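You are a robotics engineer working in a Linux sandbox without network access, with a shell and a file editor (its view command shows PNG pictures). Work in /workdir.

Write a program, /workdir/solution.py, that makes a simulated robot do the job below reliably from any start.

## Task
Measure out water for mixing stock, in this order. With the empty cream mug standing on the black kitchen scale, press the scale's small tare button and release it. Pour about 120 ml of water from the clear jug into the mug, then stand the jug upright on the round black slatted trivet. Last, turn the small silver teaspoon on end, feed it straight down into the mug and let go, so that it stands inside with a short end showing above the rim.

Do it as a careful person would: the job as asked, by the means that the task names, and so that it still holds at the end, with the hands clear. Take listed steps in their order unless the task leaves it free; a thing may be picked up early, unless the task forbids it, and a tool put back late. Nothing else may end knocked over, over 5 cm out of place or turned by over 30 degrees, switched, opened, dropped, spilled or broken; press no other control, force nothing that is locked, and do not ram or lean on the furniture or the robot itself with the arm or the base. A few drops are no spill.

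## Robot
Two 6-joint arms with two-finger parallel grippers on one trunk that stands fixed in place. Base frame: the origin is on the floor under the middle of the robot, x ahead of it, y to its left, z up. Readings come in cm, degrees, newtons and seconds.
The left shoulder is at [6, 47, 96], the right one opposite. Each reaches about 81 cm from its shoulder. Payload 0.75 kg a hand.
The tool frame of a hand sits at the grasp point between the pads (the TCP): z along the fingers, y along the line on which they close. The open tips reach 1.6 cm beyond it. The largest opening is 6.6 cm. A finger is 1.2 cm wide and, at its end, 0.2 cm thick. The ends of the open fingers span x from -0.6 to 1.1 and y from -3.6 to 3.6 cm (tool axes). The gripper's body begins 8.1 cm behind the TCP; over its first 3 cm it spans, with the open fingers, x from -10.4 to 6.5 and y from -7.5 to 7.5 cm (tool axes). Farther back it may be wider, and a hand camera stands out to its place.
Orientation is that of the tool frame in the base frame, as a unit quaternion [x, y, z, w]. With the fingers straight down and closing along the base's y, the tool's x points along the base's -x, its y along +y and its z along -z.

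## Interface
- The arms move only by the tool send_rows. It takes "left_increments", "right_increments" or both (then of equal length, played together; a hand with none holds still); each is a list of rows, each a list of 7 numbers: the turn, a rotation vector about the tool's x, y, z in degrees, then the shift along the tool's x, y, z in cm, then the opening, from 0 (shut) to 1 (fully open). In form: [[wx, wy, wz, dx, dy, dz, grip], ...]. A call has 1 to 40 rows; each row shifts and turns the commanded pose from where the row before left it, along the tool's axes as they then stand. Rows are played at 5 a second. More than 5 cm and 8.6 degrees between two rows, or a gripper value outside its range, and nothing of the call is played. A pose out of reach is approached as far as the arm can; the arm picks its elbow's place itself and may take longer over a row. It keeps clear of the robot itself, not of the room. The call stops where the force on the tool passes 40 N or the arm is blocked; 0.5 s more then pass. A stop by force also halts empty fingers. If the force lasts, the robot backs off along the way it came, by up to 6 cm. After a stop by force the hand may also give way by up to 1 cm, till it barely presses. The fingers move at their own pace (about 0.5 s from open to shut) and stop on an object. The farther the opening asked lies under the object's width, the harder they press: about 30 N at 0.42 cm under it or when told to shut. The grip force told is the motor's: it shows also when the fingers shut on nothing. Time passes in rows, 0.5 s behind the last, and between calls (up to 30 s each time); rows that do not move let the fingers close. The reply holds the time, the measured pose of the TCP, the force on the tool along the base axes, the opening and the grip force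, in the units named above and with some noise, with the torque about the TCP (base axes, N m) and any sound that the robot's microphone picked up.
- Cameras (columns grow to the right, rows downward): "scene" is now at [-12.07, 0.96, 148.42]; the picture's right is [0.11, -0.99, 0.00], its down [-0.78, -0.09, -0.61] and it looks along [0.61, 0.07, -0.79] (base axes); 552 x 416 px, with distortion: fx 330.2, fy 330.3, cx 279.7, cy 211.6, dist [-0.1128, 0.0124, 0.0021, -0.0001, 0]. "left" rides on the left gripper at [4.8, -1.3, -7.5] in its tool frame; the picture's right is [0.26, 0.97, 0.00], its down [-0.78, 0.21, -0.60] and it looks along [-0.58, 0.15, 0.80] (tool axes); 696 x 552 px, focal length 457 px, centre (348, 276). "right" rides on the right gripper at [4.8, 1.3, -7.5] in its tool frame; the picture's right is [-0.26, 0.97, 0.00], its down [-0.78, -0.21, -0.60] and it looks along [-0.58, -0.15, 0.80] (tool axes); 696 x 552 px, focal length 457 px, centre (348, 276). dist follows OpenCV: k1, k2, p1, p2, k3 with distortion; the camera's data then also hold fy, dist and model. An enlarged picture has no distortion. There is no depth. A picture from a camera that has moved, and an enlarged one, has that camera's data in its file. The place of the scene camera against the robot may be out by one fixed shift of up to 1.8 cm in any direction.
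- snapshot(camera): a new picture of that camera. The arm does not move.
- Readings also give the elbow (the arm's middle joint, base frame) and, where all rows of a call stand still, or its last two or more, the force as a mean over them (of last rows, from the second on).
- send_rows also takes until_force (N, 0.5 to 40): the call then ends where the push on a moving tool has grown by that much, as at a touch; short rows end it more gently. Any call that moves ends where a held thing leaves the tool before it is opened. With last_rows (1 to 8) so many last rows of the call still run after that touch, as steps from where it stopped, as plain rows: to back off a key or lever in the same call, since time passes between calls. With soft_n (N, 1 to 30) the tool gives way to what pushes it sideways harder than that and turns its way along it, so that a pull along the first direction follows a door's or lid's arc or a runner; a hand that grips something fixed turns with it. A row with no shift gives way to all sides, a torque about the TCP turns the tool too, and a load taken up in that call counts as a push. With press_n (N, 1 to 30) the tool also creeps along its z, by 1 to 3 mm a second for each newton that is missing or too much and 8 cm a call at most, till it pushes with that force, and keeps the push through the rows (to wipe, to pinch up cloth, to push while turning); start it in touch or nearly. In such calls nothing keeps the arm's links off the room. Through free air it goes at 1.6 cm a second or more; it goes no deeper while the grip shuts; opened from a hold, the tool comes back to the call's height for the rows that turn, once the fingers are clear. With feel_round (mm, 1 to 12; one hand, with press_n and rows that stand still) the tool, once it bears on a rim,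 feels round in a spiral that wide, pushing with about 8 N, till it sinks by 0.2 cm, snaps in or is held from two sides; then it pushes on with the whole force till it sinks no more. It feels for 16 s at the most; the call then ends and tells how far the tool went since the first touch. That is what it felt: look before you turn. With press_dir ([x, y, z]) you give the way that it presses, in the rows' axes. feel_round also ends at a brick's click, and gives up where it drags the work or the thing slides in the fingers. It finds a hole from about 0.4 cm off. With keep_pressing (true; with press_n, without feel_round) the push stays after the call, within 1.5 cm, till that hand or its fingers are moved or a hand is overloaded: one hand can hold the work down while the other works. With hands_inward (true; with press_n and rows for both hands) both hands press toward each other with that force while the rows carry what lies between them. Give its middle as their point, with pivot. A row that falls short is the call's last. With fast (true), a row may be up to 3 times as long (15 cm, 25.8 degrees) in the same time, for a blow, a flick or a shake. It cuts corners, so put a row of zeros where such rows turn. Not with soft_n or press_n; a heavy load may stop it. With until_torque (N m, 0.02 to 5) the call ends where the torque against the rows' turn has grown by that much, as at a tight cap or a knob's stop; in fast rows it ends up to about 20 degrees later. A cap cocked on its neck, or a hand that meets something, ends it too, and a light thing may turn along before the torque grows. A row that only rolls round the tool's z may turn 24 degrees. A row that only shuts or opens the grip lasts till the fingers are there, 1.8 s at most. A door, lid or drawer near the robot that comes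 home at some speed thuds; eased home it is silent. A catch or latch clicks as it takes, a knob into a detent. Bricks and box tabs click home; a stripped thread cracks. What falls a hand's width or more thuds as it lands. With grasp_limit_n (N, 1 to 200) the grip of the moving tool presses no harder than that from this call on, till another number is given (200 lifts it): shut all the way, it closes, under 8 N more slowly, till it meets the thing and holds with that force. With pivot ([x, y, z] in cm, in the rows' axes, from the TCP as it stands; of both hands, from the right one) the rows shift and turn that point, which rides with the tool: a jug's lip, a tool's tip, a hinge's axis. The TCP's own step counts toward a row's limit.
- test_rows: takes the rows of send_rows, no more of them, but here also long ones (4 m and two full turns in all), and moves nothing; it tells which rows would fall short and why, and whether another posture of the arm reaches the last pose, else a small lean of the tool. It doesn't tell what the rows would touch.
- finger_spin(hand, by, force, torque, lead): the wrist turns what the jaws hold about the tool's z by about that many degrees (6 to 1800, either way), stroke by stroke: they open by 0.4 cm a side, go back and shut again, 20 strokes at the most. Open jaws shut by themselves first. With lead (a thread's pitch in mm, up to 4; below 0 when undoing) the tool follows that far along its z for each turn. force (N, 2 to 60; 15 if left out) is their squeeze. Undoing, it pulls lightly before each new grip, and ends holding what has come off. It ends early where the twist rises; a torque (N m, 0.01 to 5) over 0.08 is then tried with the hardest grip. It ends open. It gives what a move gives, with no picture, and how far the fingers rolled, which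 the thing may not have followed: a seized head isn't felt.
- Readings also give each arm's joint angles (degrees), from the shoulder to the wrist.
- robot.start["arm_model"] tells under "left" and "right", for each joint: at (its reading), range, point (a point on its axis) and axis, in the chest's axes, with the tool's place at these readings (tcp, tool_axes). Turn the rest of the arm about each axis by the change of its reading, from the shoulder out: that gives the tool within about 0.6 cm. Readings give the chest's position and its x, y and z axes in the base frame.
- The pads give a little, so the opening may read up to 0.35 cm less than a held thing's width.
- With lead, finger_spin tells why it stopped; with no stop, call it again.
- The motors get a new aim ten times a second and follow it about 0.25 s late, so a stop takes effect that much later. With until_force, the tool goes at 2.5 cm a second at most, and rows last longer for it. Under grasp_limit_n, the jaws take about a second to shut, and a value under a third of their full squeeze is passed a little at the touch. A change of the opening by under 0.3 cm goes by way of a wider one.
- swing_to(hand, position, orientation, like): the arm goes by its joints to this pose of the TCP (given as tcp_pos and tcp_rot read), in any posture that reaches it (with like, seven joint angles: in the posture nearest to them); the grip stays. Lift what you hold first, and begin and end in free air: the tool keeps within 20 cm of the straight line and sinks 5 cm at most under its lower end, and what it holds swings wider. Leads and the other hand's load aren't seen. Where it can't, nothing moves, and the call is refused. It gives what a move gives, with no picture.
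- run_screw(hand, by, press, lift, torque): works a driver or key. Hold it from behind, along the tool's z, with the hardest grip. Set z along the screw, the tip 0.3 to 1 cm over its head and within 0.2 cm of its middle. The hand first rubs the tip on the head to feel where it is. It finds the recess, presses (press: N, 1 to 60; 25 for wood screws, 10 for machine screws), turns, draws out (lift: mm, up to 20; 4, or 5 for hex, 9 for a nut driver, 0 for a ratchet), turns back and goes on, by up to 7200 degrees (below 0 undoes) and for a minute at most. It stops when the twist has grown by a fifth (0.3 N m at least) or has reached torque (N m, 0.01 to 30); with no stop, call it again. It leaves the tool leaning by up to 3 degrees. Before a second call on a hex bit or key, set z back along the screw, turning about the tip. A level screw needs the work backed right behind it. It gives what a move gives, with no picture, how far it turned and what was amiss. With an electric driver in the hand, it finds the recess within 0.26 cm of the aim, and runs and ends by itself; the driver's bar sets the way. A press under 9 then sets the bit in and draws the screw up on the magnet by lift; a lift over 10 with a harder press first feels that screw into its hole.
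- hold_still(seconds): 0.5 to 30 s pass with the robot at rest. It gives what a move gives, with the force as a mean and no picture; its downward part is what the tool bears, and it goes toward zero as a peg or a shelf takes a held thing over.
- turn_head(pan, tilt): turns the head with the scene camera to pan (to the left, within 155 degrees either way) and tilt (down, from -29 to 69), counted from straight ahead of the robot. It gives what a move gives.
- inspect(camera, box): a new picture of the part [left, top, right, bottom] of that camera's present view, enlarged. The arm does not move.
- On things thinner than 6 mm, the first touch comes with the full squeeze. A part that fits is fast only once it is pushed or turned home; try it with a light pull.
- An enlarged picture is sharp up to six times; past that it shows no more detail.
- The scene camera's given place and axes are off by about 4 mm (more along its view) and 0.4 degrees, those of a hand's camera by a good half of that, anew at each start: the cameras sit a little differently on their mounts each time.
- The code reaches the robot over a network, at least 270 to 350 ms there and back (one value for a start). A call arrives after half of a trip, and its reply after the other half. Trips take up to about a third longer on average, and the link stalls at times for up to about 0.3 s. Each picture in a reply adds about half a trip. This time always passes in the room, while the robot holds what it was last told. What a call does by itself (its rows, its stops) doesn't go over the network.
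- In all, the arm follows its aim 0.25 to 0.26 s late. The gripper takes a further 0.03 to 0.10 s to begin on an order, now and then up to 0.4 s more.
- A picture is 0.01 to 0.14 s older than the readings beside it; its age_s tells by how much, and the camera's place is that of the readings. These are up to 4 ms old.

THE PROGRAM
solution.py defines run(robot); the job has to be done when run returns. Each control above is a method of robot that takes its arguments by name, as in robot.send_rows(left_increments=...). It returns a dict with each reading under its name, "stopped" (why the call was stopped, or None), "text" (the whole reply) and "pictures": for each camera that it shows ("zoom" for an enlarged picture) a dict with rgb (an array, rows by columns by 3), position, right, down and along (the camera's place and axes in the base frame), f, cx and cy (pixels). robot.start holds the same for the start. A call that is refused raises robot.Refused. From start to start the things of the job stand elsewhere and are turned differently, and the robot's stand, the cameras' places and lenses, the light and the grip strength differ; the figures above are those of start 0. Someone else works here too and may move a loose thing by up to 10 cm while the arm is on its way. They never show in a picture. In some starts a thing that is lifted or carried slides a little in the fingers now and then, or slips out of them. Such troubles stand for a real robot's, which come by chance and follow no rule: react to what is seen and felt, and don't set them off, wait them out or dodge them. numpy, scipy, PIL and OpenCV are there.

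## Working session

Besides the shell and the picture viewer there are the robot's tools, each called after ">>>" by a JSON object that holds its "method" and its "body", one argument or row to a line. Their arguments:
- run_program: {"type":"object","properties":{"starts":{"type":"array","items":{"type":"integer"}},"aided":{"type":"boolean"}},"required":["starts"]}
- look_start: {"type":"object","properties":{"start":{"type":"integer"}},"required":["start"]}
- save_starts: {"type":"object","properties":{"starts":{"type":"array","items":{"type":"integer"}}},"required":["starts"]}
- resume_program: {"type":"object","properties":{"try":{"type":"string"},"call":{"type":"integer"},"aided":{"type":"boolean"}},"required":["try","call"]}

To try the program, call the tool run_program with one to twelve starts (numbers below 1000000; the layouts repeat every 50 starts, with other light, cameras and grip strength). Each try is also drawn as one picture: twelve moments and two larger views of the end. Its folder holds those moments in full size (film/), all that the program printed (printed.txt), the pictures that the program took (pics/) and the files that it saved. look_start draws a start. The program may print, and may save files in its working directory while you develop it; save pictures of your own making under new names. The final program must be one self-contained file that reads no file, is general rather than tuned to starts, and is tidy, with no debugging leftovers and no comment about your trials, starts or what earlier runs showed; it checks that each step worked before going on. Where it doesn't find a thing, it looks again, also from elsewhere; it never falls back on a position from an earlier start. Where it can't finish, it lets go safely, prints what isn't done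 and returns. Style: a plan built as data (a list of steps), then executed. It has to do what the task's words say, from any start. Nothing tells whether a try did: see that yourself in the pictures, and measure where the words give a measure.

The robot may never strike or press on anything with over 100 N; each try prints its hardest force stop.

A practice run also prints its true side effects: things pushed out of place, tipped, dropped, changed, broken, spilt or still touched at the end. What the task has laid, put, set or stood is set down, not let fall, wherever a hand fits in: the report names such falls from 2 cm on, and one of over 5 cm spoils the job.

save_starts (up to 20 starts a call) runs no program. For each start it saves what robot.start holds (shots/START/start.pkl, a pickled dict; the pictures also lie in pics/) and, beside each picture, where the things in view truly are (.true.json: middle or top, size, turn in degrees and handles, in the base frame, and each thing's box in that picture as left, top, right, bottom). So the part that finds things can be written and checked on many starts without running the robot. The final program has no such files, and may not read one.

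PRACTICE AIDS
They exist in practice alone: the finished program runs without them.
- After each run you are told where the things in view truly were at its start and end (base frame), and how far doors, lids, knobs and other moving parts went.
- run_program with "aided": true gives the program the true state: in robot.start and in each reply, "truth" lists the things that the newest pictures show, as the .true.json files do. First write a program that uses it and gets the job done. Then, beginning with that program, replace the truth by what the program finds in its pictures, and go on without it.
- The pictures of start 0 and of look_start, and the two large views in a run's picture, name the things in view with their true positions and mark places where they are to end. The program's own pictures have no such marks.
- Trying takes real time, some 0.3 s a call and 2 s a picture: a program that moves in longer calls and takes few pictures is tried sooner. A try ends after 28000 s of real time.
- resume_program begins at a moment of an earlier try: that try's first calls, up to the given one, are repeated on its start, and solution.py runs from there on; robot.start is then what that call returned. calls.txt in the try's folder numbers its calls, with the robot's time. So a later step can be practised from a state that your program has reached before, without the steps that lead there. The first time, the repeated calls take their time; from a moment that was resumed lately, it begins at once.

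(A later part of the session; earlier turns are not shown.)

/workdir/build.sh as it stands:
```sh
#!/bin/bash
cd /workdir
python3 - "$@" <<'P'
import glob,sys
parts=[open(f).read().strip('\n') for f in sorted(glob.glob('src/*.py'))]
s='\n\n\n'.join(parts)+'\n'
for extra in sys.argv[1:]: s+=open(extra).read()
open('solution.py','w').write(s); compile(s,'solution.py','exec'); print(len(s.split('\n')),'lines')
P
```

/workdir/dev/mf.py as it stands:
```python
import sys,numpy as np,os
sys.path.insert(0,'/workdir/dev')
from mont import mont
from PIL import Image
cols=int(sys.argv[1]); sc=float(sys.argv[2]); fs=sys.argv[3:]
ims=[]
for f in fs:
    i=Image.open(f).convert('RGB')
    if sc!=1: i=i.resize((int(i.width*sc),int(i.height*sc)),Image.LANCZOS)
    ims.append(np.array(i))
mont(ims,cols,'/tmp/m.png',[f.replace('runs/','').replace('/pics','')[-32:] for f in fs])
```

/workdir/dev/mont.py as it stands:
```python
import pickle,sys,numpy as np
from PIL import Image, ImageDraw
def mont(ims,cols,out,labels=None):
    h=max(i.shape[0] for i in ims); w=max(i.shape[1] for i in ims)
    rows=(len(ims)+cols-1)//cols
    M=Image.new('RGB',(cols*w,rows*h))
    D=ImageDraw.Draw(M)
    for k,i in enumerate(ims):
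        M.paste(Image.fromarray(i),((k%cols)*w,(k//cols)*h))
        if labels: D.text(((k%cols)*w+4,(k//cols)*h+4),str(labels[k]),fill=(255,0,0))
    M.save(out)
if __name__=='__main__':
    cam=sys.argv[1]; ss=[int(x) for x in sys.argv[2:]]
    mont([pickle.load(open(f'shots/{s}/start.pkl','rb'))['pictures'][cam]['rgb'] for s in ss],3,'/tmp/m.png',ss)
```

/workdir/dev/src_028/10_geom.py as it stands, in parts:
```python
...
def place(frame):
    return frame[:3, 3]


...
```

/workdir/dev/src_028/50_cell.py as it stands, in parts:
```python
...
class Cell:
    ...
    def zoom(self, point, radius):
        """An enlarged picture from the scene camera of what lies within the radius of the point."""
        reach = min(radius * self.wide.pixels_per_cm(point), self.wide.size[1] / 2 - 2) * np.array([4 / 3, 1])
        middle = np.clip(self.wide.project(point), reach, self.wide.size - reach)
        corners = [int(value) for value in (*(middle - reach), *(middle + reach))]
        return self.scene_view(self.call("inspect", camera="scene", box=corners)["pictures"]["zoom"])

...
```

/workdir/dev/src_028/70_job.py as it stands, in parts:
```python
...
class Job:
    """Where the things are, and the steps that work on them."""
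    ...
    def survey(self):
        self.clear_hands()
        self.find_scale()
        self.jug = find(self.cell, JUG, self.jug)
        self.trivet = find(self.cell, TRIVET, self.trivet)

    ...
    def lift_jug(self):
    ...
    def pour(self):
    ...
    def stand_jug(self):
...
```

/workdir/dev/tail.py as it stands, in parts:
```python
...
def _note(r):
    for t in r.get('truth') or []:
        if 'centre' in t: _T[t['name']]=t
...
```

```bash
cd /workdir; ls runs/024_start35/pics | sed -n 20,90p | tr '\n' ' '; grep -n "jug m=" runs/024_start35/log.txt | sed -n 9,24p | cut -c1-230; python3 dev/mf.py 3 1.1 runs/024_start35/film/07_161s.png runs/024_start35/film/08_196s.png $(ls runs/024_start35/fit*_jug.jpg | sed -n 18p) $(ls runs/024_start35/fit*_panel.jpg | tail -1) $(ls runs/024_start36/fit*_panel.jpg | tail -1) $(ls runs/024_start39/fit*_panel.jpg | tail -1)
```

```text
013_zoom.png 019_left.json 019_left.png 023_left.json 023_left.png 033_zoom.json 033_zoom.png 034_zoom.json 034_zoom.png 035_zoom.json 035_zoom.png 036_zoom.json 036_zoom.png 040_right.json 040_right.png 042_right.json 042_right.png 052_zoom.json 052_zoom.png 056_right.json 056_right.png 060_right.json 060_right.png 070_zoom.json 070_zoom.png 071_zoom.json 071_zoom.png 072_zoom.json 072_zoom.png 076_zoom.json 076_zoom.png 077_zoom.json 077_zoom.png 078_zoom.json 078_zoom.png 079_zoom.json 079_zoom.png 081_zoom.json 081_zoom.png 083_zoom.json 083_zoom.png 084_zoom.json 084_zoom.png 086_zoom.json 086_zoom.png 087_zoom.json 087_zoom.png 088_zoom.json 088_zoom.png 091_zoom.json 091_zoom.png 092_zoom.json 092_zoom.png 093_zoom.json 093_zoom.png 095_zoom.json 095_zoom.png 097_zoom.json 097_zoom.png 100_zoom.json 100_zoom.png 102_zoom.json 102_zoom.png 104_zoom.json 104_zoom.png 106_zoom.json 106_zoom.png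 107_zoom.json 107_zoom.png 108_zoom.json 108_zoom.png 55:[ 56 104.1] fit#15 jug m=0.79 at [ 31.6 -24.6  85.4] yaw -105 lean 4 moved [ 2.8 -0.2 -0.5] [-0.3  2.1  0.9] ctr [ 31.6 -25.8  92.7] | water jug:[32.3, -25.8, 92.7] yaw -105.0 tilt 4 z [84.7, 100.6]
64:[ 64 117.8] fit#19 jug m=0.67 at [43.1 -8.1 98.5] yaw -79 lean 37 moved [-0.4  1.  -0.8] [ 2.2 -1.3  0.8] ctr [ 42.4  -5.2 105.3] | water jug:[43.6, -4.8, 104.5] yaw -80.0 tilt 37 z [93.2, 115.8]
65:[ 64 117.8] fit#20 jug m=0.72 at [43.8 -8.  98. ] yaw -79 lean 37 moved [ 0.3  1.1 -1.3] [ 2.6 -1.3  0.6] ctr [ 43.1  -5.1 104.8] | water jug:[43.6, -4.8, 104.5] yaw -80.0 tilt 37 z [93.2, 115.8]
69:[ 68 122.2] fit#22 jug m=0.58 at [43.3 -8.3 97. ] yaw -80 lean 40 moved [ 0.   0.  -0.1] [-0.1  0.7 -0.2] ctr [ 42.8  -5.  103.6] | water jug:[44.0, -4.6, 102.7] yaw -82.0 tilt 40 z [91.4, 114.0]
70:[ 68 122.2] fit#23 jug m=0.59 at [43.5 -8.3 96.8] yaw -81 lean 40 moved [ 0.2  0.  -0.2] [ 0.1  0.8 -0.3] ctr [ 42.9  -4.9 103.4] | water jug:[44.0, -4.6, 102.7] yaw -82.0 tilt 40 z [91.4, 114.0]
74:[ 72 126.3] fit#25 jug m=0.47 at [43.4 -8.8 96.9] yaw -80 lean 45 moved [-0.   0.  -0.1] [ 0.2  0.8 -0.3] ctr [ 42.7  -4.9 103.2] | water jug:[44.0, -4.6, 102.2] yaw -81.0 tilt 45 z [90.7, 113.7]
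75:[ 72 126.3] fit#26 jug m=0.47 at [43.5 -8.7 96.8] yaw -81 lean 45 moved [-0.   0.  -0.2] [ 0.4  1.1 -0.5] ctr [ 42.8  -4.9 103.1] | water jug:[44.0, -4.6, 102.2] yaw -81.0 tilt 45 z [90.7, 113.7]
79:[ 76 130.3] fit#28 jug m=0.40 at [43.4 -9.2 97.2] yaw -80 lean 48 moved [-0.1  0.  -0.1] [0.3 0.5 0. ] ctr [ 42.6  -4.9 103.2] | water jug:[44.0, -4.6, 102.2] yaw -81.0 tilt 48 z [90.8, 113.7]
80:[ 76 130.3] fit#29 jug m=0.41 at [43.4 -9.1 97.1] yaw -80 lean 48 moved [-0.1 -0.1 -0.2] [0.4 1.  0.1] ctr [ 42.6  -4.9 103.2] | water jug:[44.0, -4.6, 102.2] yaw -81.0 tilt 48 z [90.8, 113.7]
141:[137 181.7] fit#30 jug m=0.65 at [ 59.5 -17.6  91.7] yaw -96 lean 3 moved [ 0.6 -1.5  0.5] [ 2.   1.2 -2.3] ctr [ 59.  -19.5  98.9] | water jug:[60.0, -19.2, 98.8] yaw -99.0 tilt 3 z [91.0, 106.5]
142:[137 181.7] fit#31 jug m=0.66 at [ 59.7 -17.6  91.7] yaw -98 lean 3 moved [ 0.5 -1.6  0.4] [ 2.1  1.4 -3.5] ctr [ 59.2 -19.5  98.8] | water jug:[60.0, -19.2, 98.8] yaw -99.0 tilt 3 z [91.0, 106.5]
145:[140 185.1] fit#33 jug m=0.67 at [ 58.8 -16.5  89.9] yaw -96 lean 1 moved [-0.   0.  -0.2] [-0.3  0.1 -0. ] ctr [ 58.7 -18.2  97.1] | water jug:[59.5, -17.9, 97.0] yaw -98.0 tilt 1 z [89.6, 104.3]
146:[140 185.1] fit#34 jug m=0.68 at [ 58.9 -16.5  89.9] yaw -96 lean 1 moved [ 0.   0.  -0.2] [-0.4  0.1 -0. ] ctr [ 58.7 -18.2  97.1] | water jug:[59.5, -17.9, 97.0] yaw -98.0 tilt 1 z [89.6, 104.3]
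154:[148 204.9] fit#36 jug m=0.61 at [ 59.1 -16.5  86.8] yaw -98 lean 0 moved [0. 0. 0.] [0.  0.  0.3] ctr [ 58.8 -18.1  94. ] | water jug:[59.5, -17.8, 94.0] yaw -98.0 tilt 0 z [86.8, 101.3]
```

View /tmp/m.png

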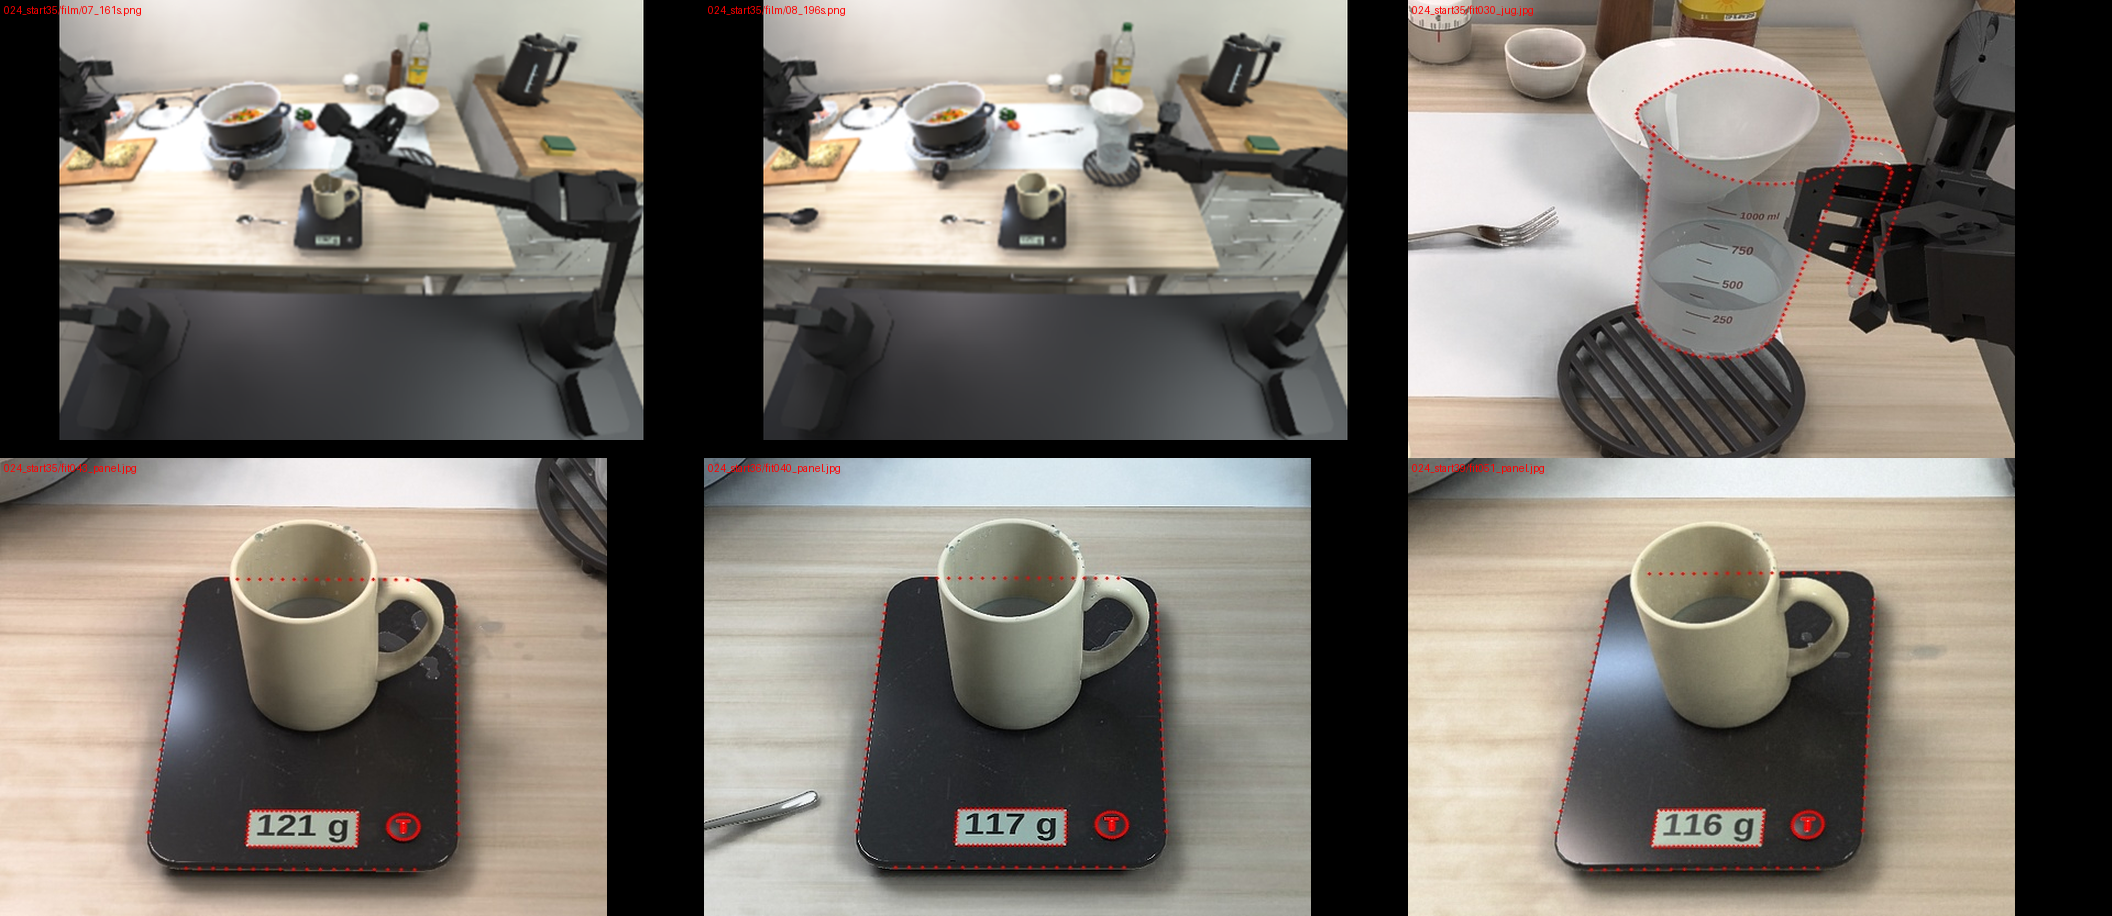

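```bash
cd /workdir; sed -n 52,58p runs/024_start35/calls.txt; cat > dev/exp.py <<'P'

def run(robot):
    j=Job(robot); _state['cell']=j.cell; _note(robot.start)
    j.survey(); j.lift_jug()
    w=Job.weigh; n=[0]
    def weigh(self):
        g=w(self)
        if n[0]>7:
            v=self.cell.zoom(place(self.mug)+[0,-5,6],10); cv2.imwrite(f'p{n[0]:03d}_{g}.jpg',v.rgb[...,::-1])
        n[0]+=1
        return g
    Job.weigh=weigh
    j.pour(); j.weigh(); j.stand_jug(); j.weigh()
P
./build.sh dev/tail.py dev/exp.py
```

```text
52 99.0 s send_rows
53 100.0 s send_rows
54 101.7 s send_rows
55 104.1 s send_rows
56 104.4 s inspect
57 105.8 s inspect
58 106.8 s inspect
1329 lines
```

>>> {"method": "resume_program", "body": {
  "try": "024_start35",
  "call": 42,
  "aided": true
}}

```text
start 35: the program ran to its end; ended at 254 s after 183 calls; force stops 0; side effects: none; picture: runs/029_start35/film.png
truly, at the start (base frame, cm): kitchen scale tare button middle [30.4, 1.2, 86.9], slid to -0.0 (shut 0.0, open 0.2); water jug middle [30.8, -24.3, 92.2], turned -63.0 degrees; mug middle [40.8, 4.9, 91.5], turned -90.0 degrees; trivet middle [58.9, -16.2, 85.9], turned 25.0 degrees; teaspoon middle [37.3, 25.0, 85.7], turned 88.0 degrees; kitchen scale middle [39.0, 6.7, 85.9], turned -90.0 degrees; heat knob middle [53.0, 35.8, 88.2], turned to -0.0 degrees (shut 0.0, open -250.0)
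truly, at the end (base frame, cm): kitchen scale tare button middle [30.4, 1.2, 86.9], slid to -0.0 (shut 0.0, open 0.2); water jug middle [59.6, -17.7, 94.0], turned -97.0 degrees; mug middle [40.8, 4.9, 91.5], turned -90.0 degrees; trivet middle [58.9, -16.2, 85.9], turned 25.0 degrees; teaspoon middle [37.3, 25.0, 85.7], turned 88.0 degrees; heat knob middle [53.0, 35.8, 88.2], turned to -0.0 degrees (shut 0.0, open -250.0)
truly, parts that move: kitchen scale tare button slides from 0 (shut) to 2 (open) mm: -0 at the start, -0 to 2 on the way, -0 at the end; heat knob turns from 0 (shut) to -250 (open) degrees: -0 at the start, -0 to -0 on the way, -0 at the end; packet drawer slides from 0 (shut) to 330 (open) mm: 0 at the start, 0 to 0 on the way, 0 at the end
```

```bash
cd /workdir; ls runs/029_start35/p0*.jpg | wc -l; python3 dev/mf.py 6 0.6 $(ls runs/029_start35/p0*.jpg | head -36)
```

```text
49
```

View /tmp/m.png

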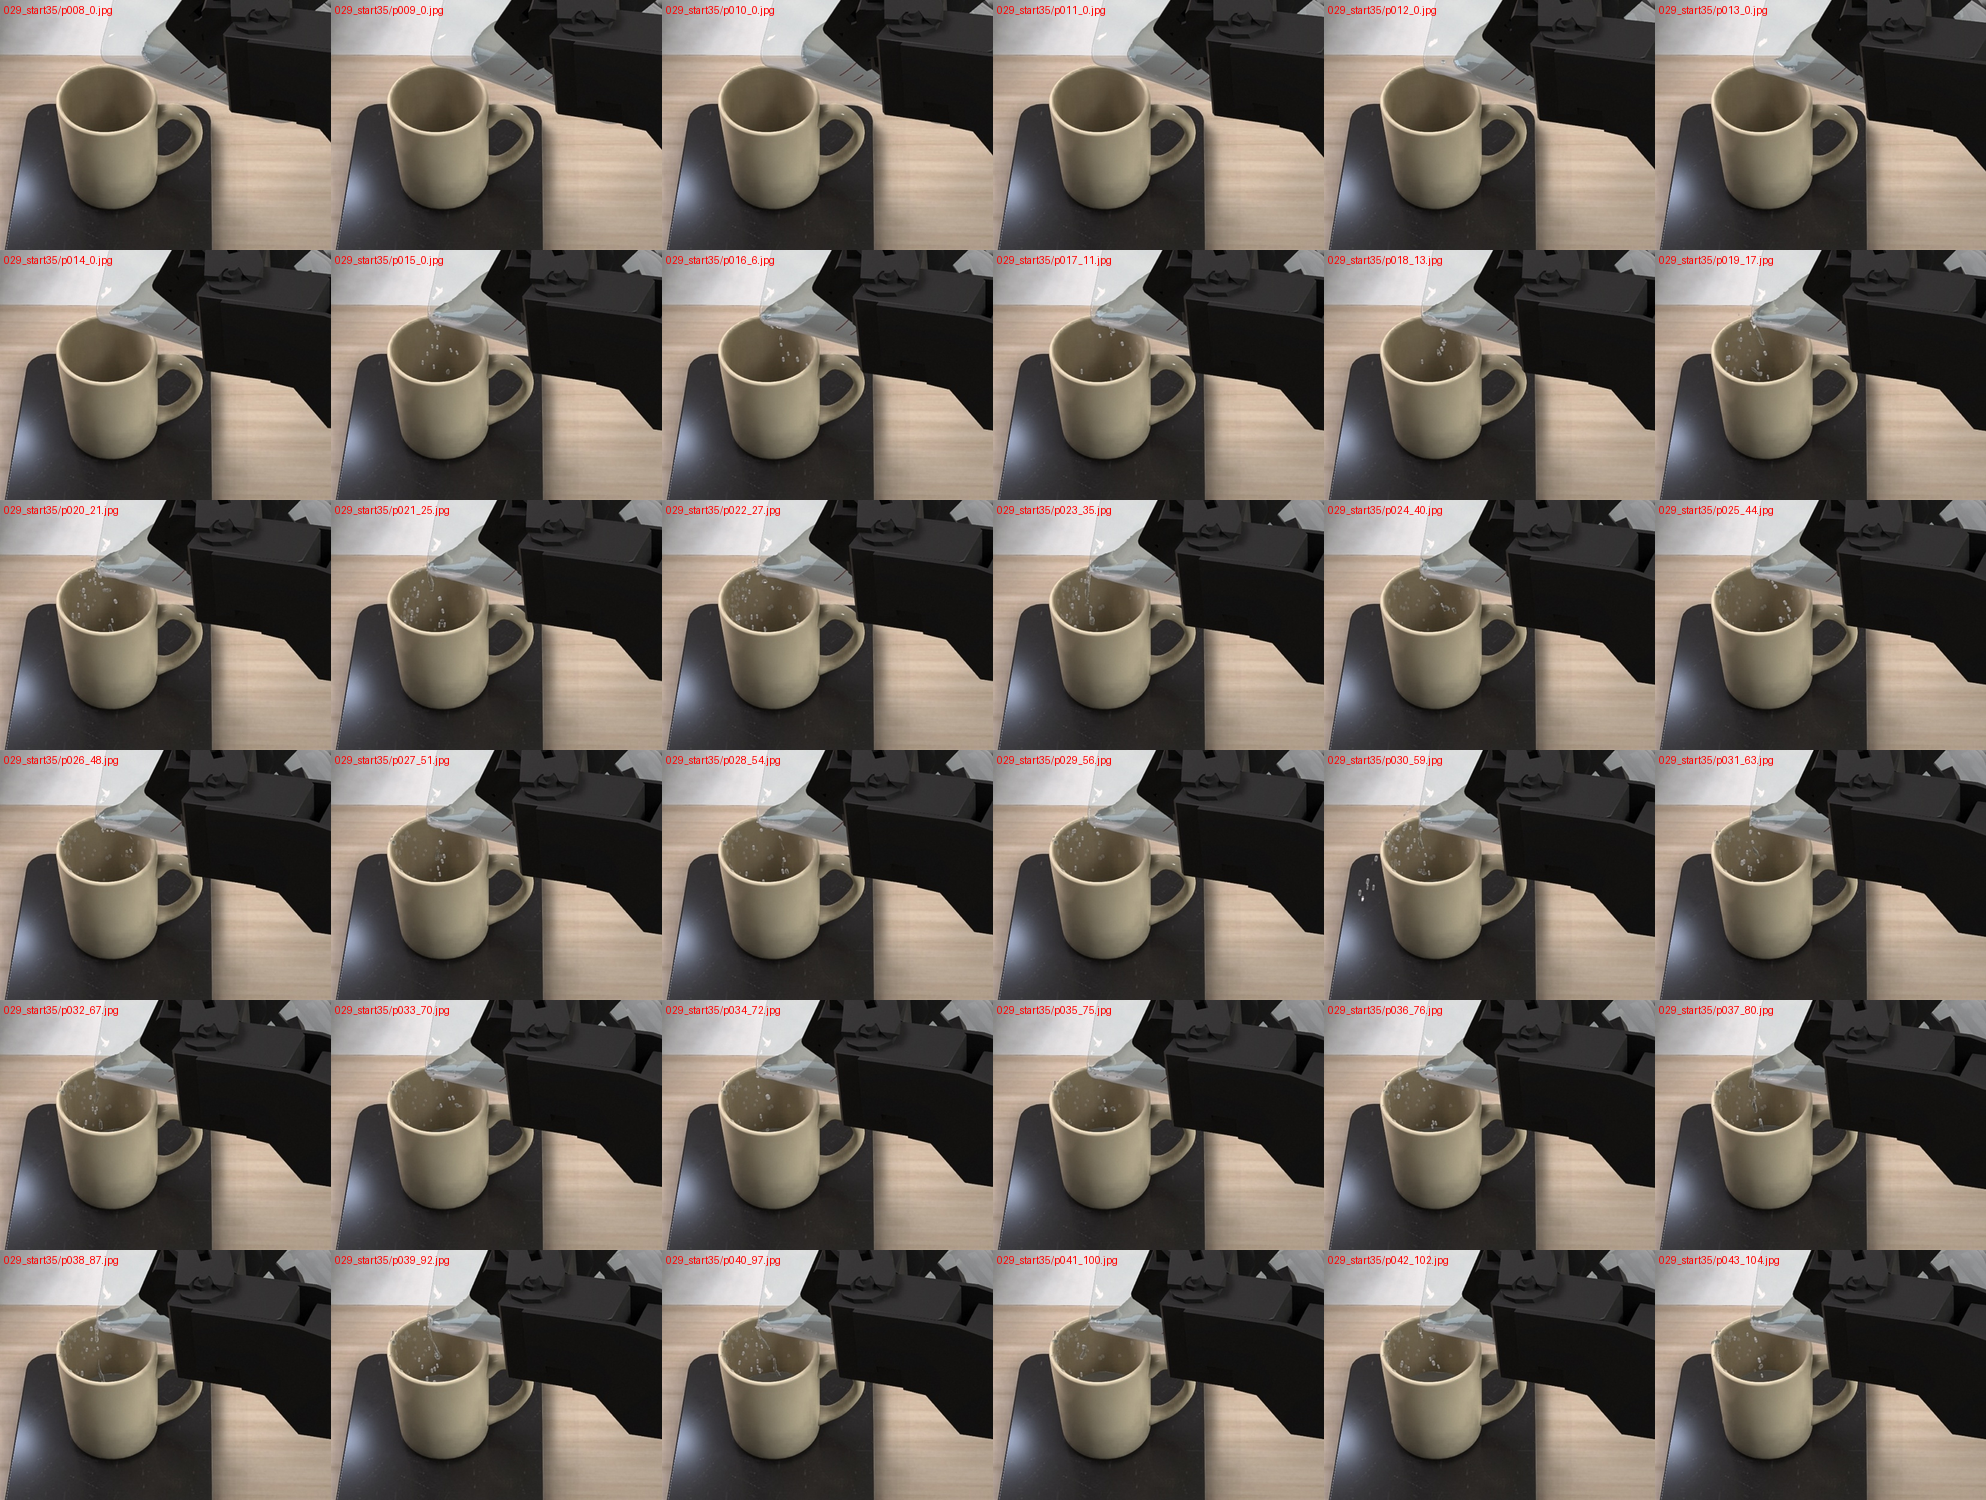

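```bash
cd /workdir; python3 dev/mf.py 4 0.85 $(ls runs/029_start35/p0*.jpg | tail -12); awk '/right rows/ || /weigh/' runs/029_start35/log.txt | tail -62 | cut -c1-140 | grep -v weigh
```

```text
[ 73 166.9]   right rows 1 pos [42.23, -3.91, 112.76] F [-6.8, -22.9, -9.9] w 0.98 q [70.1, 27.2, 0.0, 72.0, -85.1, 76.9, 44.1]  
[ 76 168.8]   right rows 1 pos [42.23, -3.87, 112.79] F [-5.5, -15.6, -8.0] w 0.98 q [70.1, 27.3, 0.0, 71.9, -85.2, 76.9, 43.5]  
[ 83 172.6]   right rows 1 pos [42.11, -3.62, 112.99] F [-5.7, -20.2, -8.6] w 0.98 q [70.3, 27.5, 0.0, 71.3, -85.2, 76.9, 42.2]  
[ 92 177.2]   right rows 1 pos [42.12, -3.39, 112.9] F [-7.6, -22.2, -9.3] w 0.97 q [70.4, 28.1, 0.0, 70.8, -85.8, 77.1, 41.7]  
[107 184.7]   right rows 1 pos [42.06, -3.09, 113.07] F [-7.6, -24.1, -9.2] w 0.97 q [70.7, 29.0, 0.0, 69.2, -85.9, 78.0, 40.1]  
[118 190.2]   right rows 1 pos [42.04, -2.99, 113.09] F [-4.3, -16.2, -5.8] w 0.97 q [70.7, 29.2, 0.0, 68.9, -86.0, 78.1, 40.0]  
[123 193.1]   right rows 1 pos [42.08, -2.87, 112.96] F [-6.5, -24.3, -8.4] w 0.97 q [70.7, 29.6, 0.0, 68.6, -86.1, 78.2, 38.6]  
[142 202.4]   right rows 1 pos [42.07, -2.82, 112.95] F [2.8, 9.8, 1.8] w 0.97 q [70.8, 29.8, 0.0, 68.4, -86.3, 78.3, 39.0]  
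[147 205.2]   right rows 1 pos [41.96, -2.73, 112.87] F [-0.7, -4.9, -4.5] w 0.97 q [70.9, 29.8, 0.0, 68.6, -86.4, 78.3, 38.9]  
[152 208.0]   right rows 1 pos [41.91, -2.68, 112.86] F [-1.4, -5.6, -6.6] w 0.97 q [71.0, 29.9, 0.0, 68.5, -86.3, 78.3, 38.0]  
[161 213.1]   right rows 3 pos [42.32, -3.85, 113.37] F [8.0, 27.1, -1.8] w 0.97 q [69.9, 26.9, 0.0, 70.6, -83.6, 76.4, 43.7]  
[165 222.8]   right rows 28 pos [45.19, -20.13, 112.54] F [10.9, 16.0, -1.6] w 1.08 q [50.1, -6.0, 0.0, 110.5, -78.1, 40.9, 98.1]  
[168 227.7]   right rows 16 pos [57.11, -25.64, 103.08] F [-14.2, -9.7, -2.3] w 1.08 q [36.2, 14.9, 0.0, 102.8, -93.3, 40.4, 118.3]  
[171 231.2]   right rows 2 pos [57.76, -24.18, 101.85] F [-15.9, -12.6, -4.0] w 1.09 q [37.4, 18.4, 0.0, 99.4, -90.9, 41.6, 115.9]  
[174 234.9]   right rows 4 pos [58.04, -23.74, 100.74] F [1.5, 2.8, 2.7] w 1.09 q [37.4, 20.0, 0.0, 99.3, -92.8, 41.1, 118.2]  
[175 236.9]   right rows 6 pos [57.85, -23.78, 98.74] F [3.0, 0.7, 4.3] w 1.09 q [37.4, 21.5, 0.0, 101.3, -97.2, 41.1, 124.0]  
[176 241.8]   right rows 20 pos [57.88, -23.81, 98.65] F [0.8, -0.3, 5.1] w 1.08 q [37.4, 21.6, 0.0, 101.5, -97.9, 41.3, 124.8]  
[177 243.4]   right rows 3 pos [57.87, -23.82, 98.61] F [0.5, -0.7, 3.9] w 2.98 q [37.4, 21.6, 0.0, 101.5, -98.0, 41.3, 125.7]  
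[178 245.6]   right rows 7 pos [49.48, -22.56, 102.81] F [13.3, 11.3, -2.9] w 2.98 q [46.9, 8.7, 0.0, 111.2, -88.0, 49.0, 118.4]  
[179 251.0]   right rows 23 pos [27.92, -45.45, 116.64] F [2.1, 2.0, -10.8] w 2.98 q [3.4, -22.6, 0.0, 91.8, 0.7, 110.9, 3.8]  
```

View /tmp/m.png

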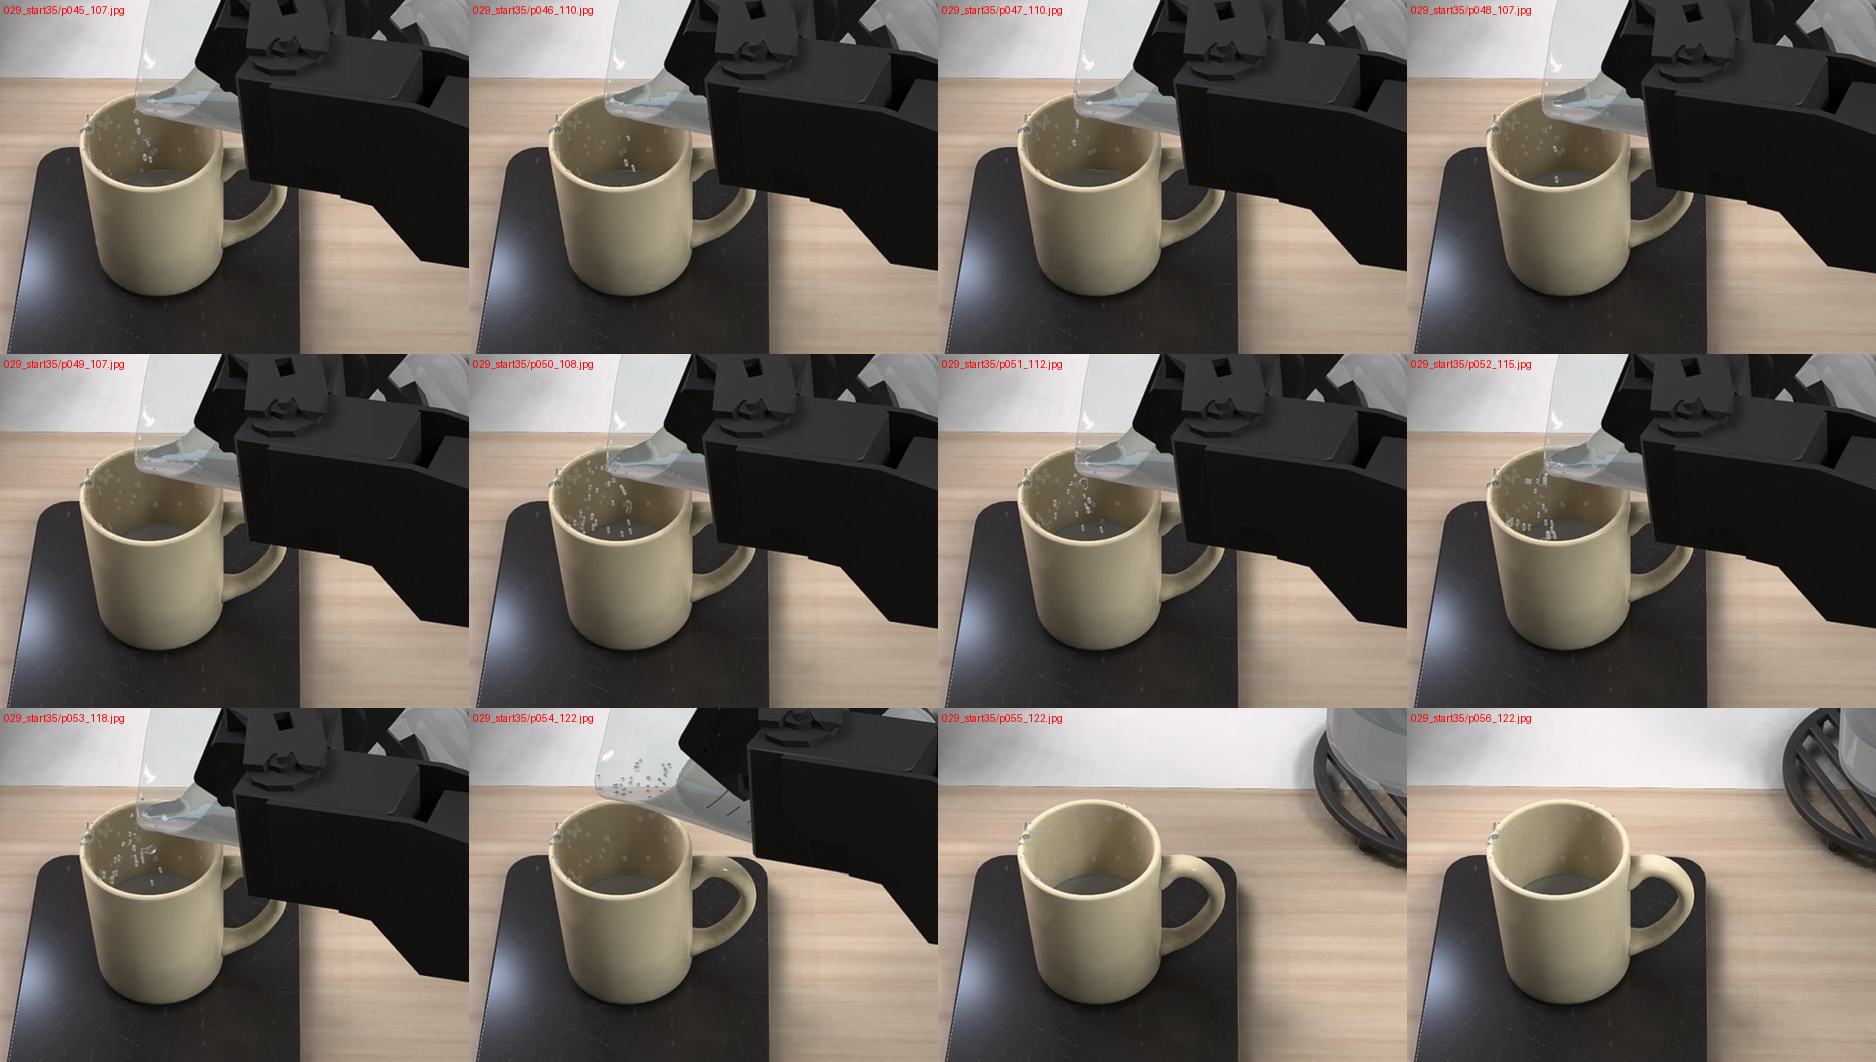

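```bash
cd /workdir; grep -E "right rows|jug m=" runs/029_start35/log.txt | head -42 | cut -c1-235; echo; awk '/=== lift/{f=1} f' runs/024_start35/log.txt | grep -E "right rows|jug m=" | head -26 | cut -c1-235
```

```text
[  8  88.8] fit#2 jug m=0.67 at [ 29.9 -22.9  85. ] yaw -106 lean 0 moved [-0.  0.  0.] [0.  0.  0.4] ctr [ 29.4 -24.5  92.2] | water jug:[30.0, -24.4, 92.2] yaw -107.0 tilt 0 z [85.0, 99.5]
[ 12  99.1]   right rows 25 pos [16.82, -27.3, 99.13] F [-3.4, 2.6, 6.1] w 6.58 q [106.7, -1.9, 0.0, 136.8, -54.3, 99.3, 143.5]  
[ 13 100.1]   right rows 1 pos [16.95, -27.56, 98.43] F [-3.4, 5.6, 4.2] w 6.58 q [106.6, -1.7, 0.0, 138.1, -54.2, 97.9, 144.0]  
[ 14 100.1] fit#4 jug m=0.55 at [ 31.4 -20.2  87. ] yaw -106 lean 1 moved [1.4 2.4 1.7] [ 0.1  1.5 -0.1] ctr [ 30.8 -22.   94.2] | water jug:[30.0, -24.4, 92.2] yaw -107.0 tilt 0 z [85.0, 99.5]
[ 15 103.2]   right rows 6 pos [22.53, -28.16, 98.3] F [-4.0, 13.9, -4.3] w 6.58 q [94.0, -4.0, 0.0, 140.9, -62.9, 90.3, 140.7]  
[ 16 104.2]   right rows 1 pos [22.67, -28.08, 98.6] F [-3.7, 11.1, -6.6] w 6.58 q [93.8, -4.5, 0.0, 140.9, -63.6, 90.2, 140.7]  
[ 17 104.2] fit#5 jug m=0.49 at [ 31.5 -20.7  86.9] yaw -106 lean 1 moved [ 0.3 -0.5 -0.1] [-0.2 -0.1  0.4] ctr [ 31.  -22.5  94.1] | water jug:[30.0, -24.4, 92.2] yaw -107.0 tilt 0 z [85.0, 99.5]
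[ 18 107.1]   right rows 4 pos [25.56, -29.17, 97.85] F [-2.8, 13.9, -4.2] w 2.98 q [86.8, -5.9, 0.0, 144.0, -68.9, 84.2, 140.6]  
[ 19 108.1]   right rows 1 pos [25.65, -29.29, 97.79] F [-1.3, 12.9, -4.6] w 2.98 q [86.6, -6.0, 0.0, 144.3, -69.1, 84.0, 140.8]  
[ 20 110.1]   right rows 6 pos [30.62, -30.52, 96.66] F [-5.1, 3.5, 10.1] w 2.98 q [73.7, -4.3, 0.0, 146.2, -80.0, 75.1, 144.3]  
[ 21 111.1]   right rows 1 pos [30.61, -30.54, 96.65] F [-0.3, -4.8, 18.6] w 2.98 q [73.9, -3.9, 0.0, 146.3, -80.2, 75.6, 145.4]  
[ 22 112.1]   right rows 1 pos [30.57, -30.57, 96.66] F [-1.3, -11.3, 28.1] w 2.98 q [74.0, -3.9, 0.0, 146.2, -80.1, 75.8, 145.4]  
[ 23 114.4]   right rows 3 pos [30.52, -30.49, 96.64] F [-3.5, -3.6, 29.0] w 1.11 q [74.1, -3.8, 0.0, 146.2, -80.0, 75.8, 145.3]  
[ 24 117.3]   right rows 8 pos [30.14, -31.55, 97.82] F [-0.7, 4.6, -14.4] w 0.98 q [73.8, -8.6, 0.0, 146.2, -76.6, 75.9, 134.4]  
[ 25 117.3] fit#6 jug m=0.69 at [ 31.3 -24.6  85.9] yaw -109 lean 3 moved [ 1.5  0.2 -0.1] [ 2.5  2.4 -2.9] ctr [ 30.8 -25.7  93.2] | water jug:[32.1, -25.9, 92.7] yaw -104.0 tilt 4 z [84.8, 100.6]
[ 25 117.3] fit#7 jug m=0.79 at [ 31.6 -24.8  85.4] yaw -104 lean 4 moved [ 2.8 -0.2 -0.5] [1.  2.  1.8] ctr [ 31.4 -25.9  92.8] | water jug:[32.1, -25.9, 92.7] yaw -104.0 tilt 4 z [84.8, 100.6]
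[ 28 129.8]   right rows 40 pos [43.21, -9.32, 113.87] F [-7.8, -18.8, -10.3] w 1.19 q [64.4, 11.9, 0.0, 87.1, -76.4, 62.6, 66.7]  
[ 29 131.5]   right rows 4 pos [43.03, -7.86, 113.72] F [-7.8, -20.2, -11.0] w 1.12 q [66.0, 15.7, 0.0, 82.8, -77.5, 66.5, 58.5]  
[ 33 131.5] fit#11 jug m=0.58 at [42.3 -8.7 98.4] yaw -78 lean 38 moved [-0.7  0.6 -1. ] [ 0.9 -2.9  1.7] ctr [ 41.7  -5.5 105.1] | water jug:[42.9, -5.0, 104.4] yaw -76.0 tilt 40 z [93.1, 115.6]
[ 33 131.5] fit#12 jug m=0.66 at [42.9 -8.6 98. ] yaw -76 lean 39 moved [ 0.1  0.9 -1.5] [ 0.6 -4.   2.8] ctr [ 42.4  -5.3 104.6] | water jug:[42.9, -5.0, 104.4] yaw -76.0 tilt 40 z [93.1, 115.6]
[ 34 135.9]   right rows 2 pos [42.97, -7.53, 112.66] F [-6.8, -20.0, -9.7] w 1.11 q [66.8, 18.3, 0.0, 82.3, -80.2, 69.6, 60.7]  
[ 37 135.9] fit#14 jug m=0.55 at [43.4 -8.8 97. ] yaw -79 lean 42 moved [ 0.1 -0.   0. ] [-0.2 -0.3  0.3] ctr [ 42.8  -5.3 103.5] | water jug:[43.3, -5.0, 103.2] yaw -80.0 tilt 42 z [91.9, 114.4]
[ 37 135.9] fit#15 jug m=0.55 at [43.4 -8.8 96.9] yaw -79 lean 42 moved [ 0.2  0.  -0. ] [-0.2 -0.2  1. ] ctr [ 42.8  -5.3 103.5] | water jug:[43.3, -5.0, 103.2] yaw -80.0 tilt 42 z [91.9, 114.4]
[ 38 140.1]   right rows 3 pos [42.84, -6.66, 112.54] F [-7.0, -20.8, -9.8] w 1.09 q [67.6, 20.7, 0.0, 79.7, -81.1, 71.8, 58.0]  
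[ 41 140.1] fit#17 jug m=0.47 at [43.4 -8.6 97. ] yaw -80 lean 45 moved [0.  0.2 0. ] [-0.4  0.5  0.1] ctr [ 42.8  -4.7 103.3] | water jug:[43.3, -4.5, 102.9] yaw -80.0 tilt 44 z [91.6, 114.2]
[ 41 140.1] fit#18 jug m=0.47 at [43.3 -8.6 97. ] yaw -79 lean 44 moved [0.  0.1 0. ] [-0.1  1.   0.8] ctr [ 42.7  -4.7 103.3] | water jug:[43.3, -4.5, 102.9] yaw -80.0 tilt 44 z [91.6, 114.2]
[ 42 144.5]   right rows 3 pos [42.55, -6.18, 112.62] F [-7.9, -22.7, -8.8] w 1.05 q [68.4, 21.8, 0.0, 78.9, -82.7, 73.0, 54.7]  
[ 45 144.5] fit#20 jug m=0.36 at [43.4 -9.1 97.2] yaw -80 lean 48 moved [-0.   0.1 -0. ] [ 0.   0.7 -0.1] ctr [ 42.6  -4.8 103.3] | water jug:[43.3, -4.6, 102.8] yaw -80.0 tilt 48 z [91.4, 114.2]
[ 45 144.5] fit#21 jug m=0.36 at [43.3 -9.  97.2] yaw -80 lean 48 moved [-0.1 -0.  -0.1] [0.3 1.3 0.2] ctr [ 42.6  -4.8 103.3] | water jug:[43.3, -4.6, 102.8] yaw -80.0 tilt 48 z [91.4, 114.2]
[ 46 148.8]   right rows 1 pos [42.52, -5.85, 112.63] F [-6.6, -19.4, -8.1] w 0.99 q [68.7, 22.7, 0.0, 78.1, -83.5, 73.8, 53.3]  
[ 48 150.4]   right rows 1 pos [42.51, -5.68, 112.62] F [-7.1, -21.7, -9.1] w 0.99 q [68.8, 23.0, 0.0, 77.6, -83.5, 73.8, 52.0]  
[ 50 151.9]   right rows 1 pos [42.49, -5.35, 112.61] F [-6.9, -23.2, -10.3] w 0.99 q [68.9, 23.7, 0.0, 76.6, -83.5, 74.3, 50.6]  
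[ 52 153.4]   right rows 1 pos [42.41, -5.19, 112.61] F [-6.9, -22.4, -10.4] w 0.99 q [69.1, 24.1, 0.0, 76.2, -83.9, 74.7, 50.3]  
[ 55 155.3]   right rows 1 pos [42.33, -5.02, 112.69] F [-6.9, -22.7, -9.3] w 0.99 q [69.4, 24.6, 0.0, 75.4, -83.9, 75.2, 49.0]  
[ 58 157.2]   right rows 1 pos [42.35, -4.83, 112.72] F [-7.1, -22.7, -9.0] w 0.99 q [69.4, 25.0, 0.0, 74.8, -83.9, 75.4, 48.4]  
[ 61 159.2]   right rows 1 pos [42.35, -4.71, 112.93] F [-4.4, -11.0, -4.3] w 0.99 q [69.5, 25.1, 0.0, 74.6, -84.6, 75.5, 47.9]  
[ 64 161.1]   right rows 1 pos [42.39, -4.48, 112.55] F [-6.0, -22.7, -9.8] w 0.98 q [69.6, 25.8, 0.0, 74.2, -84.6, 75.7, 46.4]  
[ 67 163.0]   right rows 1 pos [42.28, -4.34, 112.67] F [-6.9, -23.4, -9.2] w 0.98 q [69.7, 26.0, 0.0, 73.9, -84.6, 75.8, 46.1]  
[ 70 164.9]   right rows 1 pos [42.15, -4.13, 112.8] F [-6.7, -22.1, -9.4] w 0.98 q [70.0, 26.6, 0.0, 72.6, -84.6, 76.7, 45.0]  
[ 73 166.9]   right rows 1 pos [42.23, -3.91, 112.76] F [-6.8, -22.9, -9.9] w 0.98 q [70.1, 27.2, 0.0, 72.0, -85.1, 76.9, 44.1]  
[ 76 168.8]   right rows 1 pos [42.23, -3.87, 112.79] F [-5.5, -15.6, -8.0] w 0.98 q [70.1, 27.3, 0.0, 71.9, -85.2, 76.9, 43.5]  
[ 83 172.6]   right rows 1 pos [42.11, -3.62, 112.99] F [-5.7, -20.2, -8.6] w 0.98 q [70.3, 27.5, 0.0, 71.3, -85.2, 76.9, 42.2]  

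[ 43  87.3]   right rows 25 pos [17.09, -27.35, 99.45] F [-2.5, 2.6, 6.7] w 6.58 q [106.3, -2.5, 0.0, 137.2, -55.2, 99.5, 143.3]  
[ 44  88.3]   right rows 1 pos [17.01, -27.69, 98.52] F [-1.4, 3.7, 7.1] w 6.58 q [106.3, -1.9, 0.0, 138.0, -53.9, 98.0, 144.0]  
[ 45  88.3] fit#12 jug m=0.54 at [ 31.4 -20.2  87. ] yaw -106 lean 1 moved [1.4 2.4 1.7] [ 0.1  1.5 -0.1] ctr [ 30.9 -22.   94.2] | water jug:[30.0, -24.4, 92.2] yaw -107.0 tilt 0 z [85.0, 99.5]
[ 46  91.3]   right rows 6 pos [22.47, -28.0, 98.04] F [-3.9, 13.7, -5.9] w 6.58 q [94.3, -3.3, 0.0, 141.2, -63.4, 89.9, 140.9]  
[ 47  92.3]   right rows 1 pos [22.75, -28.18, 98.7] F [-3.6, 7.6, -6.4] w 6.58 q [93.7, -5.4, 0.0, 141.2, -63.7, 89.8, 140.4]  
[ 48  92.3] fit#13 jug m=0.53 at [ 31.6 -20.8  86.8] yaw -106 lean 1 moved [ 0.2 -0.5 -0.1] [-0.1 -0.4 -0.1] ctr [ 31.1 -22.5  94.1] | water jug:[30.0, -24.4, 92.2] yaw -107.0 tilt 0 z [85.0, 99.5]
[ 49  95.0]   right rows 4 pos [25.63, -29.12, 97.9] F [-0.7, 12.9, -2.7] w 2.98 q [86.5, -5.5, 0.0, 143.5, -68.7, 84.5, 140.5]  
[ 50  96.0]   right rows 1 pos [25.7, -29.3, 97.8] F [-0.8, 9.8, -1.5] w 2.98 q [86.4, -5.5, 0.0, 143.9, -68.9, 84.4, 140.7]  
[ 51  98.0]   right rows 6 pos [30.43, -30.59, 96.72] F [-7.0, 1.6, 12.4] w 2.98 q [74.1, -4.6, 0.0, 146.1, -79.2, 75.5, 143.2]  
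[ 52  99.0]   right rows 1 pos [30.54, -30.5, 96.63] F [-8.1, -6.3, 21.1] w 2.98 q [74.0, -4.1, 0.0, 146.1, -79.8, 75.4, 144.8]  
[ 53 100.0]   right rows 1 pos [30.56, -30.5, 96.67] F [-7.5, -12.3, 31.7] w 2.98 q [74.0, -3.8, 0.0, 146.1, -80.0, 75.9, 145.3]  
[ 54 101.7]   right rows 3 pos [30.59, -30.47, 96.67] F [-7.8, -4.9, 32.3] w 1.06 q [74.0, -3.7, 0.0, 146.1, -80.1, 75.9, 145.3]  
[ 55 104.1]   right rows 8 pos [30.36, -31.43, 97.75] F [3.2, 11.3, -12.9] w 0.97 q [73.5, -7.9, 0.0, 146.0, -77.3, 76.0, 135.0]  
[ 56 104.1] fit#14 jug m=0.71 at [ 31.4 -24.5  85.7] yaw -109 lean 4 moved [ 1.8  0.2 -0.2] [-0.   2.2 -3.5] ctr [ 31.2 -25.7  93. ] | water jug:[32.3, -25.8, 92.7] yaw -105.0 tilt 4 z [84.7, 100.6]
[ 56 104.1] fit#15 jug m=0.79 at [ 31.6 -24.6  85.4] yaw -105 lean 4 moved [ 2.8 -0.2 -0.5] [-0.3  2.1  0.9] ctr [ 31.6 -25.8  92.7] | water jug:[32.3, -25.8, 92.7] yaw -105.0 tilt 4 z [84.7, 100.6]
[ 59 116.2]   right rows 40 pos [43.55, -9.53, 113.78] F [-7.9, -19.3, -11.1] w 1.02 q [63.7, 11.2, 0.0, 88.8, -78.1, 60.7, 67.4]  
[ 60 117.8]   right rows 4 pos [43.33, -8.09, 113.51] F [-7.7, -20.1, -10.5] w 1.01 q [65.4, 15.0, 0.0, 84.7, -78.9, 64.7, 59.5]  
[ 64 117.8] fit#19 jug m=0.67 at [43.1 -8.1 98.5] yaw -79 lean 37 moved [-0.4  1.  -0.8] [ 2.2 -1.3  0.8] ctr [ 42.4  -5.2 105.3] | water jug:[43.6, -4.8, 104.5] yaw -80.0 tilt 37 z [93.2, 115.8]
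[ 64 117.8] fit#20 jug m=0.72 at [43.8 -8.  98. ] yaw -79 lean 37 moved [ 0.3  1.1 -1.3] [ 2.6 -1.3  0.6] ctr [ 43.1  -5.1 104.8] | water jug:[43.6, -4.8, 104.5] yaw -80.0 tilt 37 z [93.2, 115.8]
[ 65 122.2]   right rows 3 pos [43.6, -7.41, 111.97] F [-7.8, -20.7, -9.4] w 0.99 q [65.9, 18.6, 0.0, 82.5, -79.4, 67.4, 57.5]  
[ 68 122.2] fit#22 jug m=0.58 at [43.3 -8.3 97. ] yaw -80 lean 40 moved [ 0.   0.  -0.1] [-0.1  0.7 -0.2] ctr [ 42.8  -5.  103.6] | water jug:[44.0, -4.6, 102.7] yaw -82.0 tilt 40 z [91.4, 114.0]
[ 68 122.2] fit#23 jug m=0.59 at [43.5 -8.3 96.8] yaw -81 lean 40 moved [ 0.2  0.  -0.2] [ 0.1  0.8 -0.3] ctr [ 42.9  -4.9 103.4] | water jug:[44.0, -4.6, 102.7] yaw -82.0 tilt 40 z [91.4, 114.0]
[ 69 126.3]   right rows 3 pos [43.39, -6.7, 111.78] F [-6.7, -21.4, -9.8] w 0.97 q [66.7, 20.3, 0.0, 81.1, -80.8, 69.1, 53.2]  
[ 72 126.3] fit#25 jug m=0.47 at [43.4 -8.8 96.9] yaw -80 lean 45 moved [-0.   0.  -0.1] [ 0.2  0.8 -0.3] ctr [ 42.7  -4.9 103.2] | water jug:[44.0, -4.6, 102.2] yaw -81.0 tilt 45 z [90.7, 113.7]
[ 72 126.3] fit#26 jug m=0.47 at [43.5 -8.7 96.8] yaw -81 lean 45 moved [-0.   0.  -0.2] [ 0.4  1.1 -0.5] ctr [ 42.8  -4.9 103.1] | water jug:[44.0, -4.6, 102.2] yaw -81.0 tilt 45 z [90.7, 113.7]
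[ 73 130.3]   right rows 3 pos [43.41, -6.2, 112.04] F [-6.9, -21.7, -10.2] w 0.97 q [67.1, 21.6, 0.0, 78.9, -80.9, 70.5, 48.7]  
```

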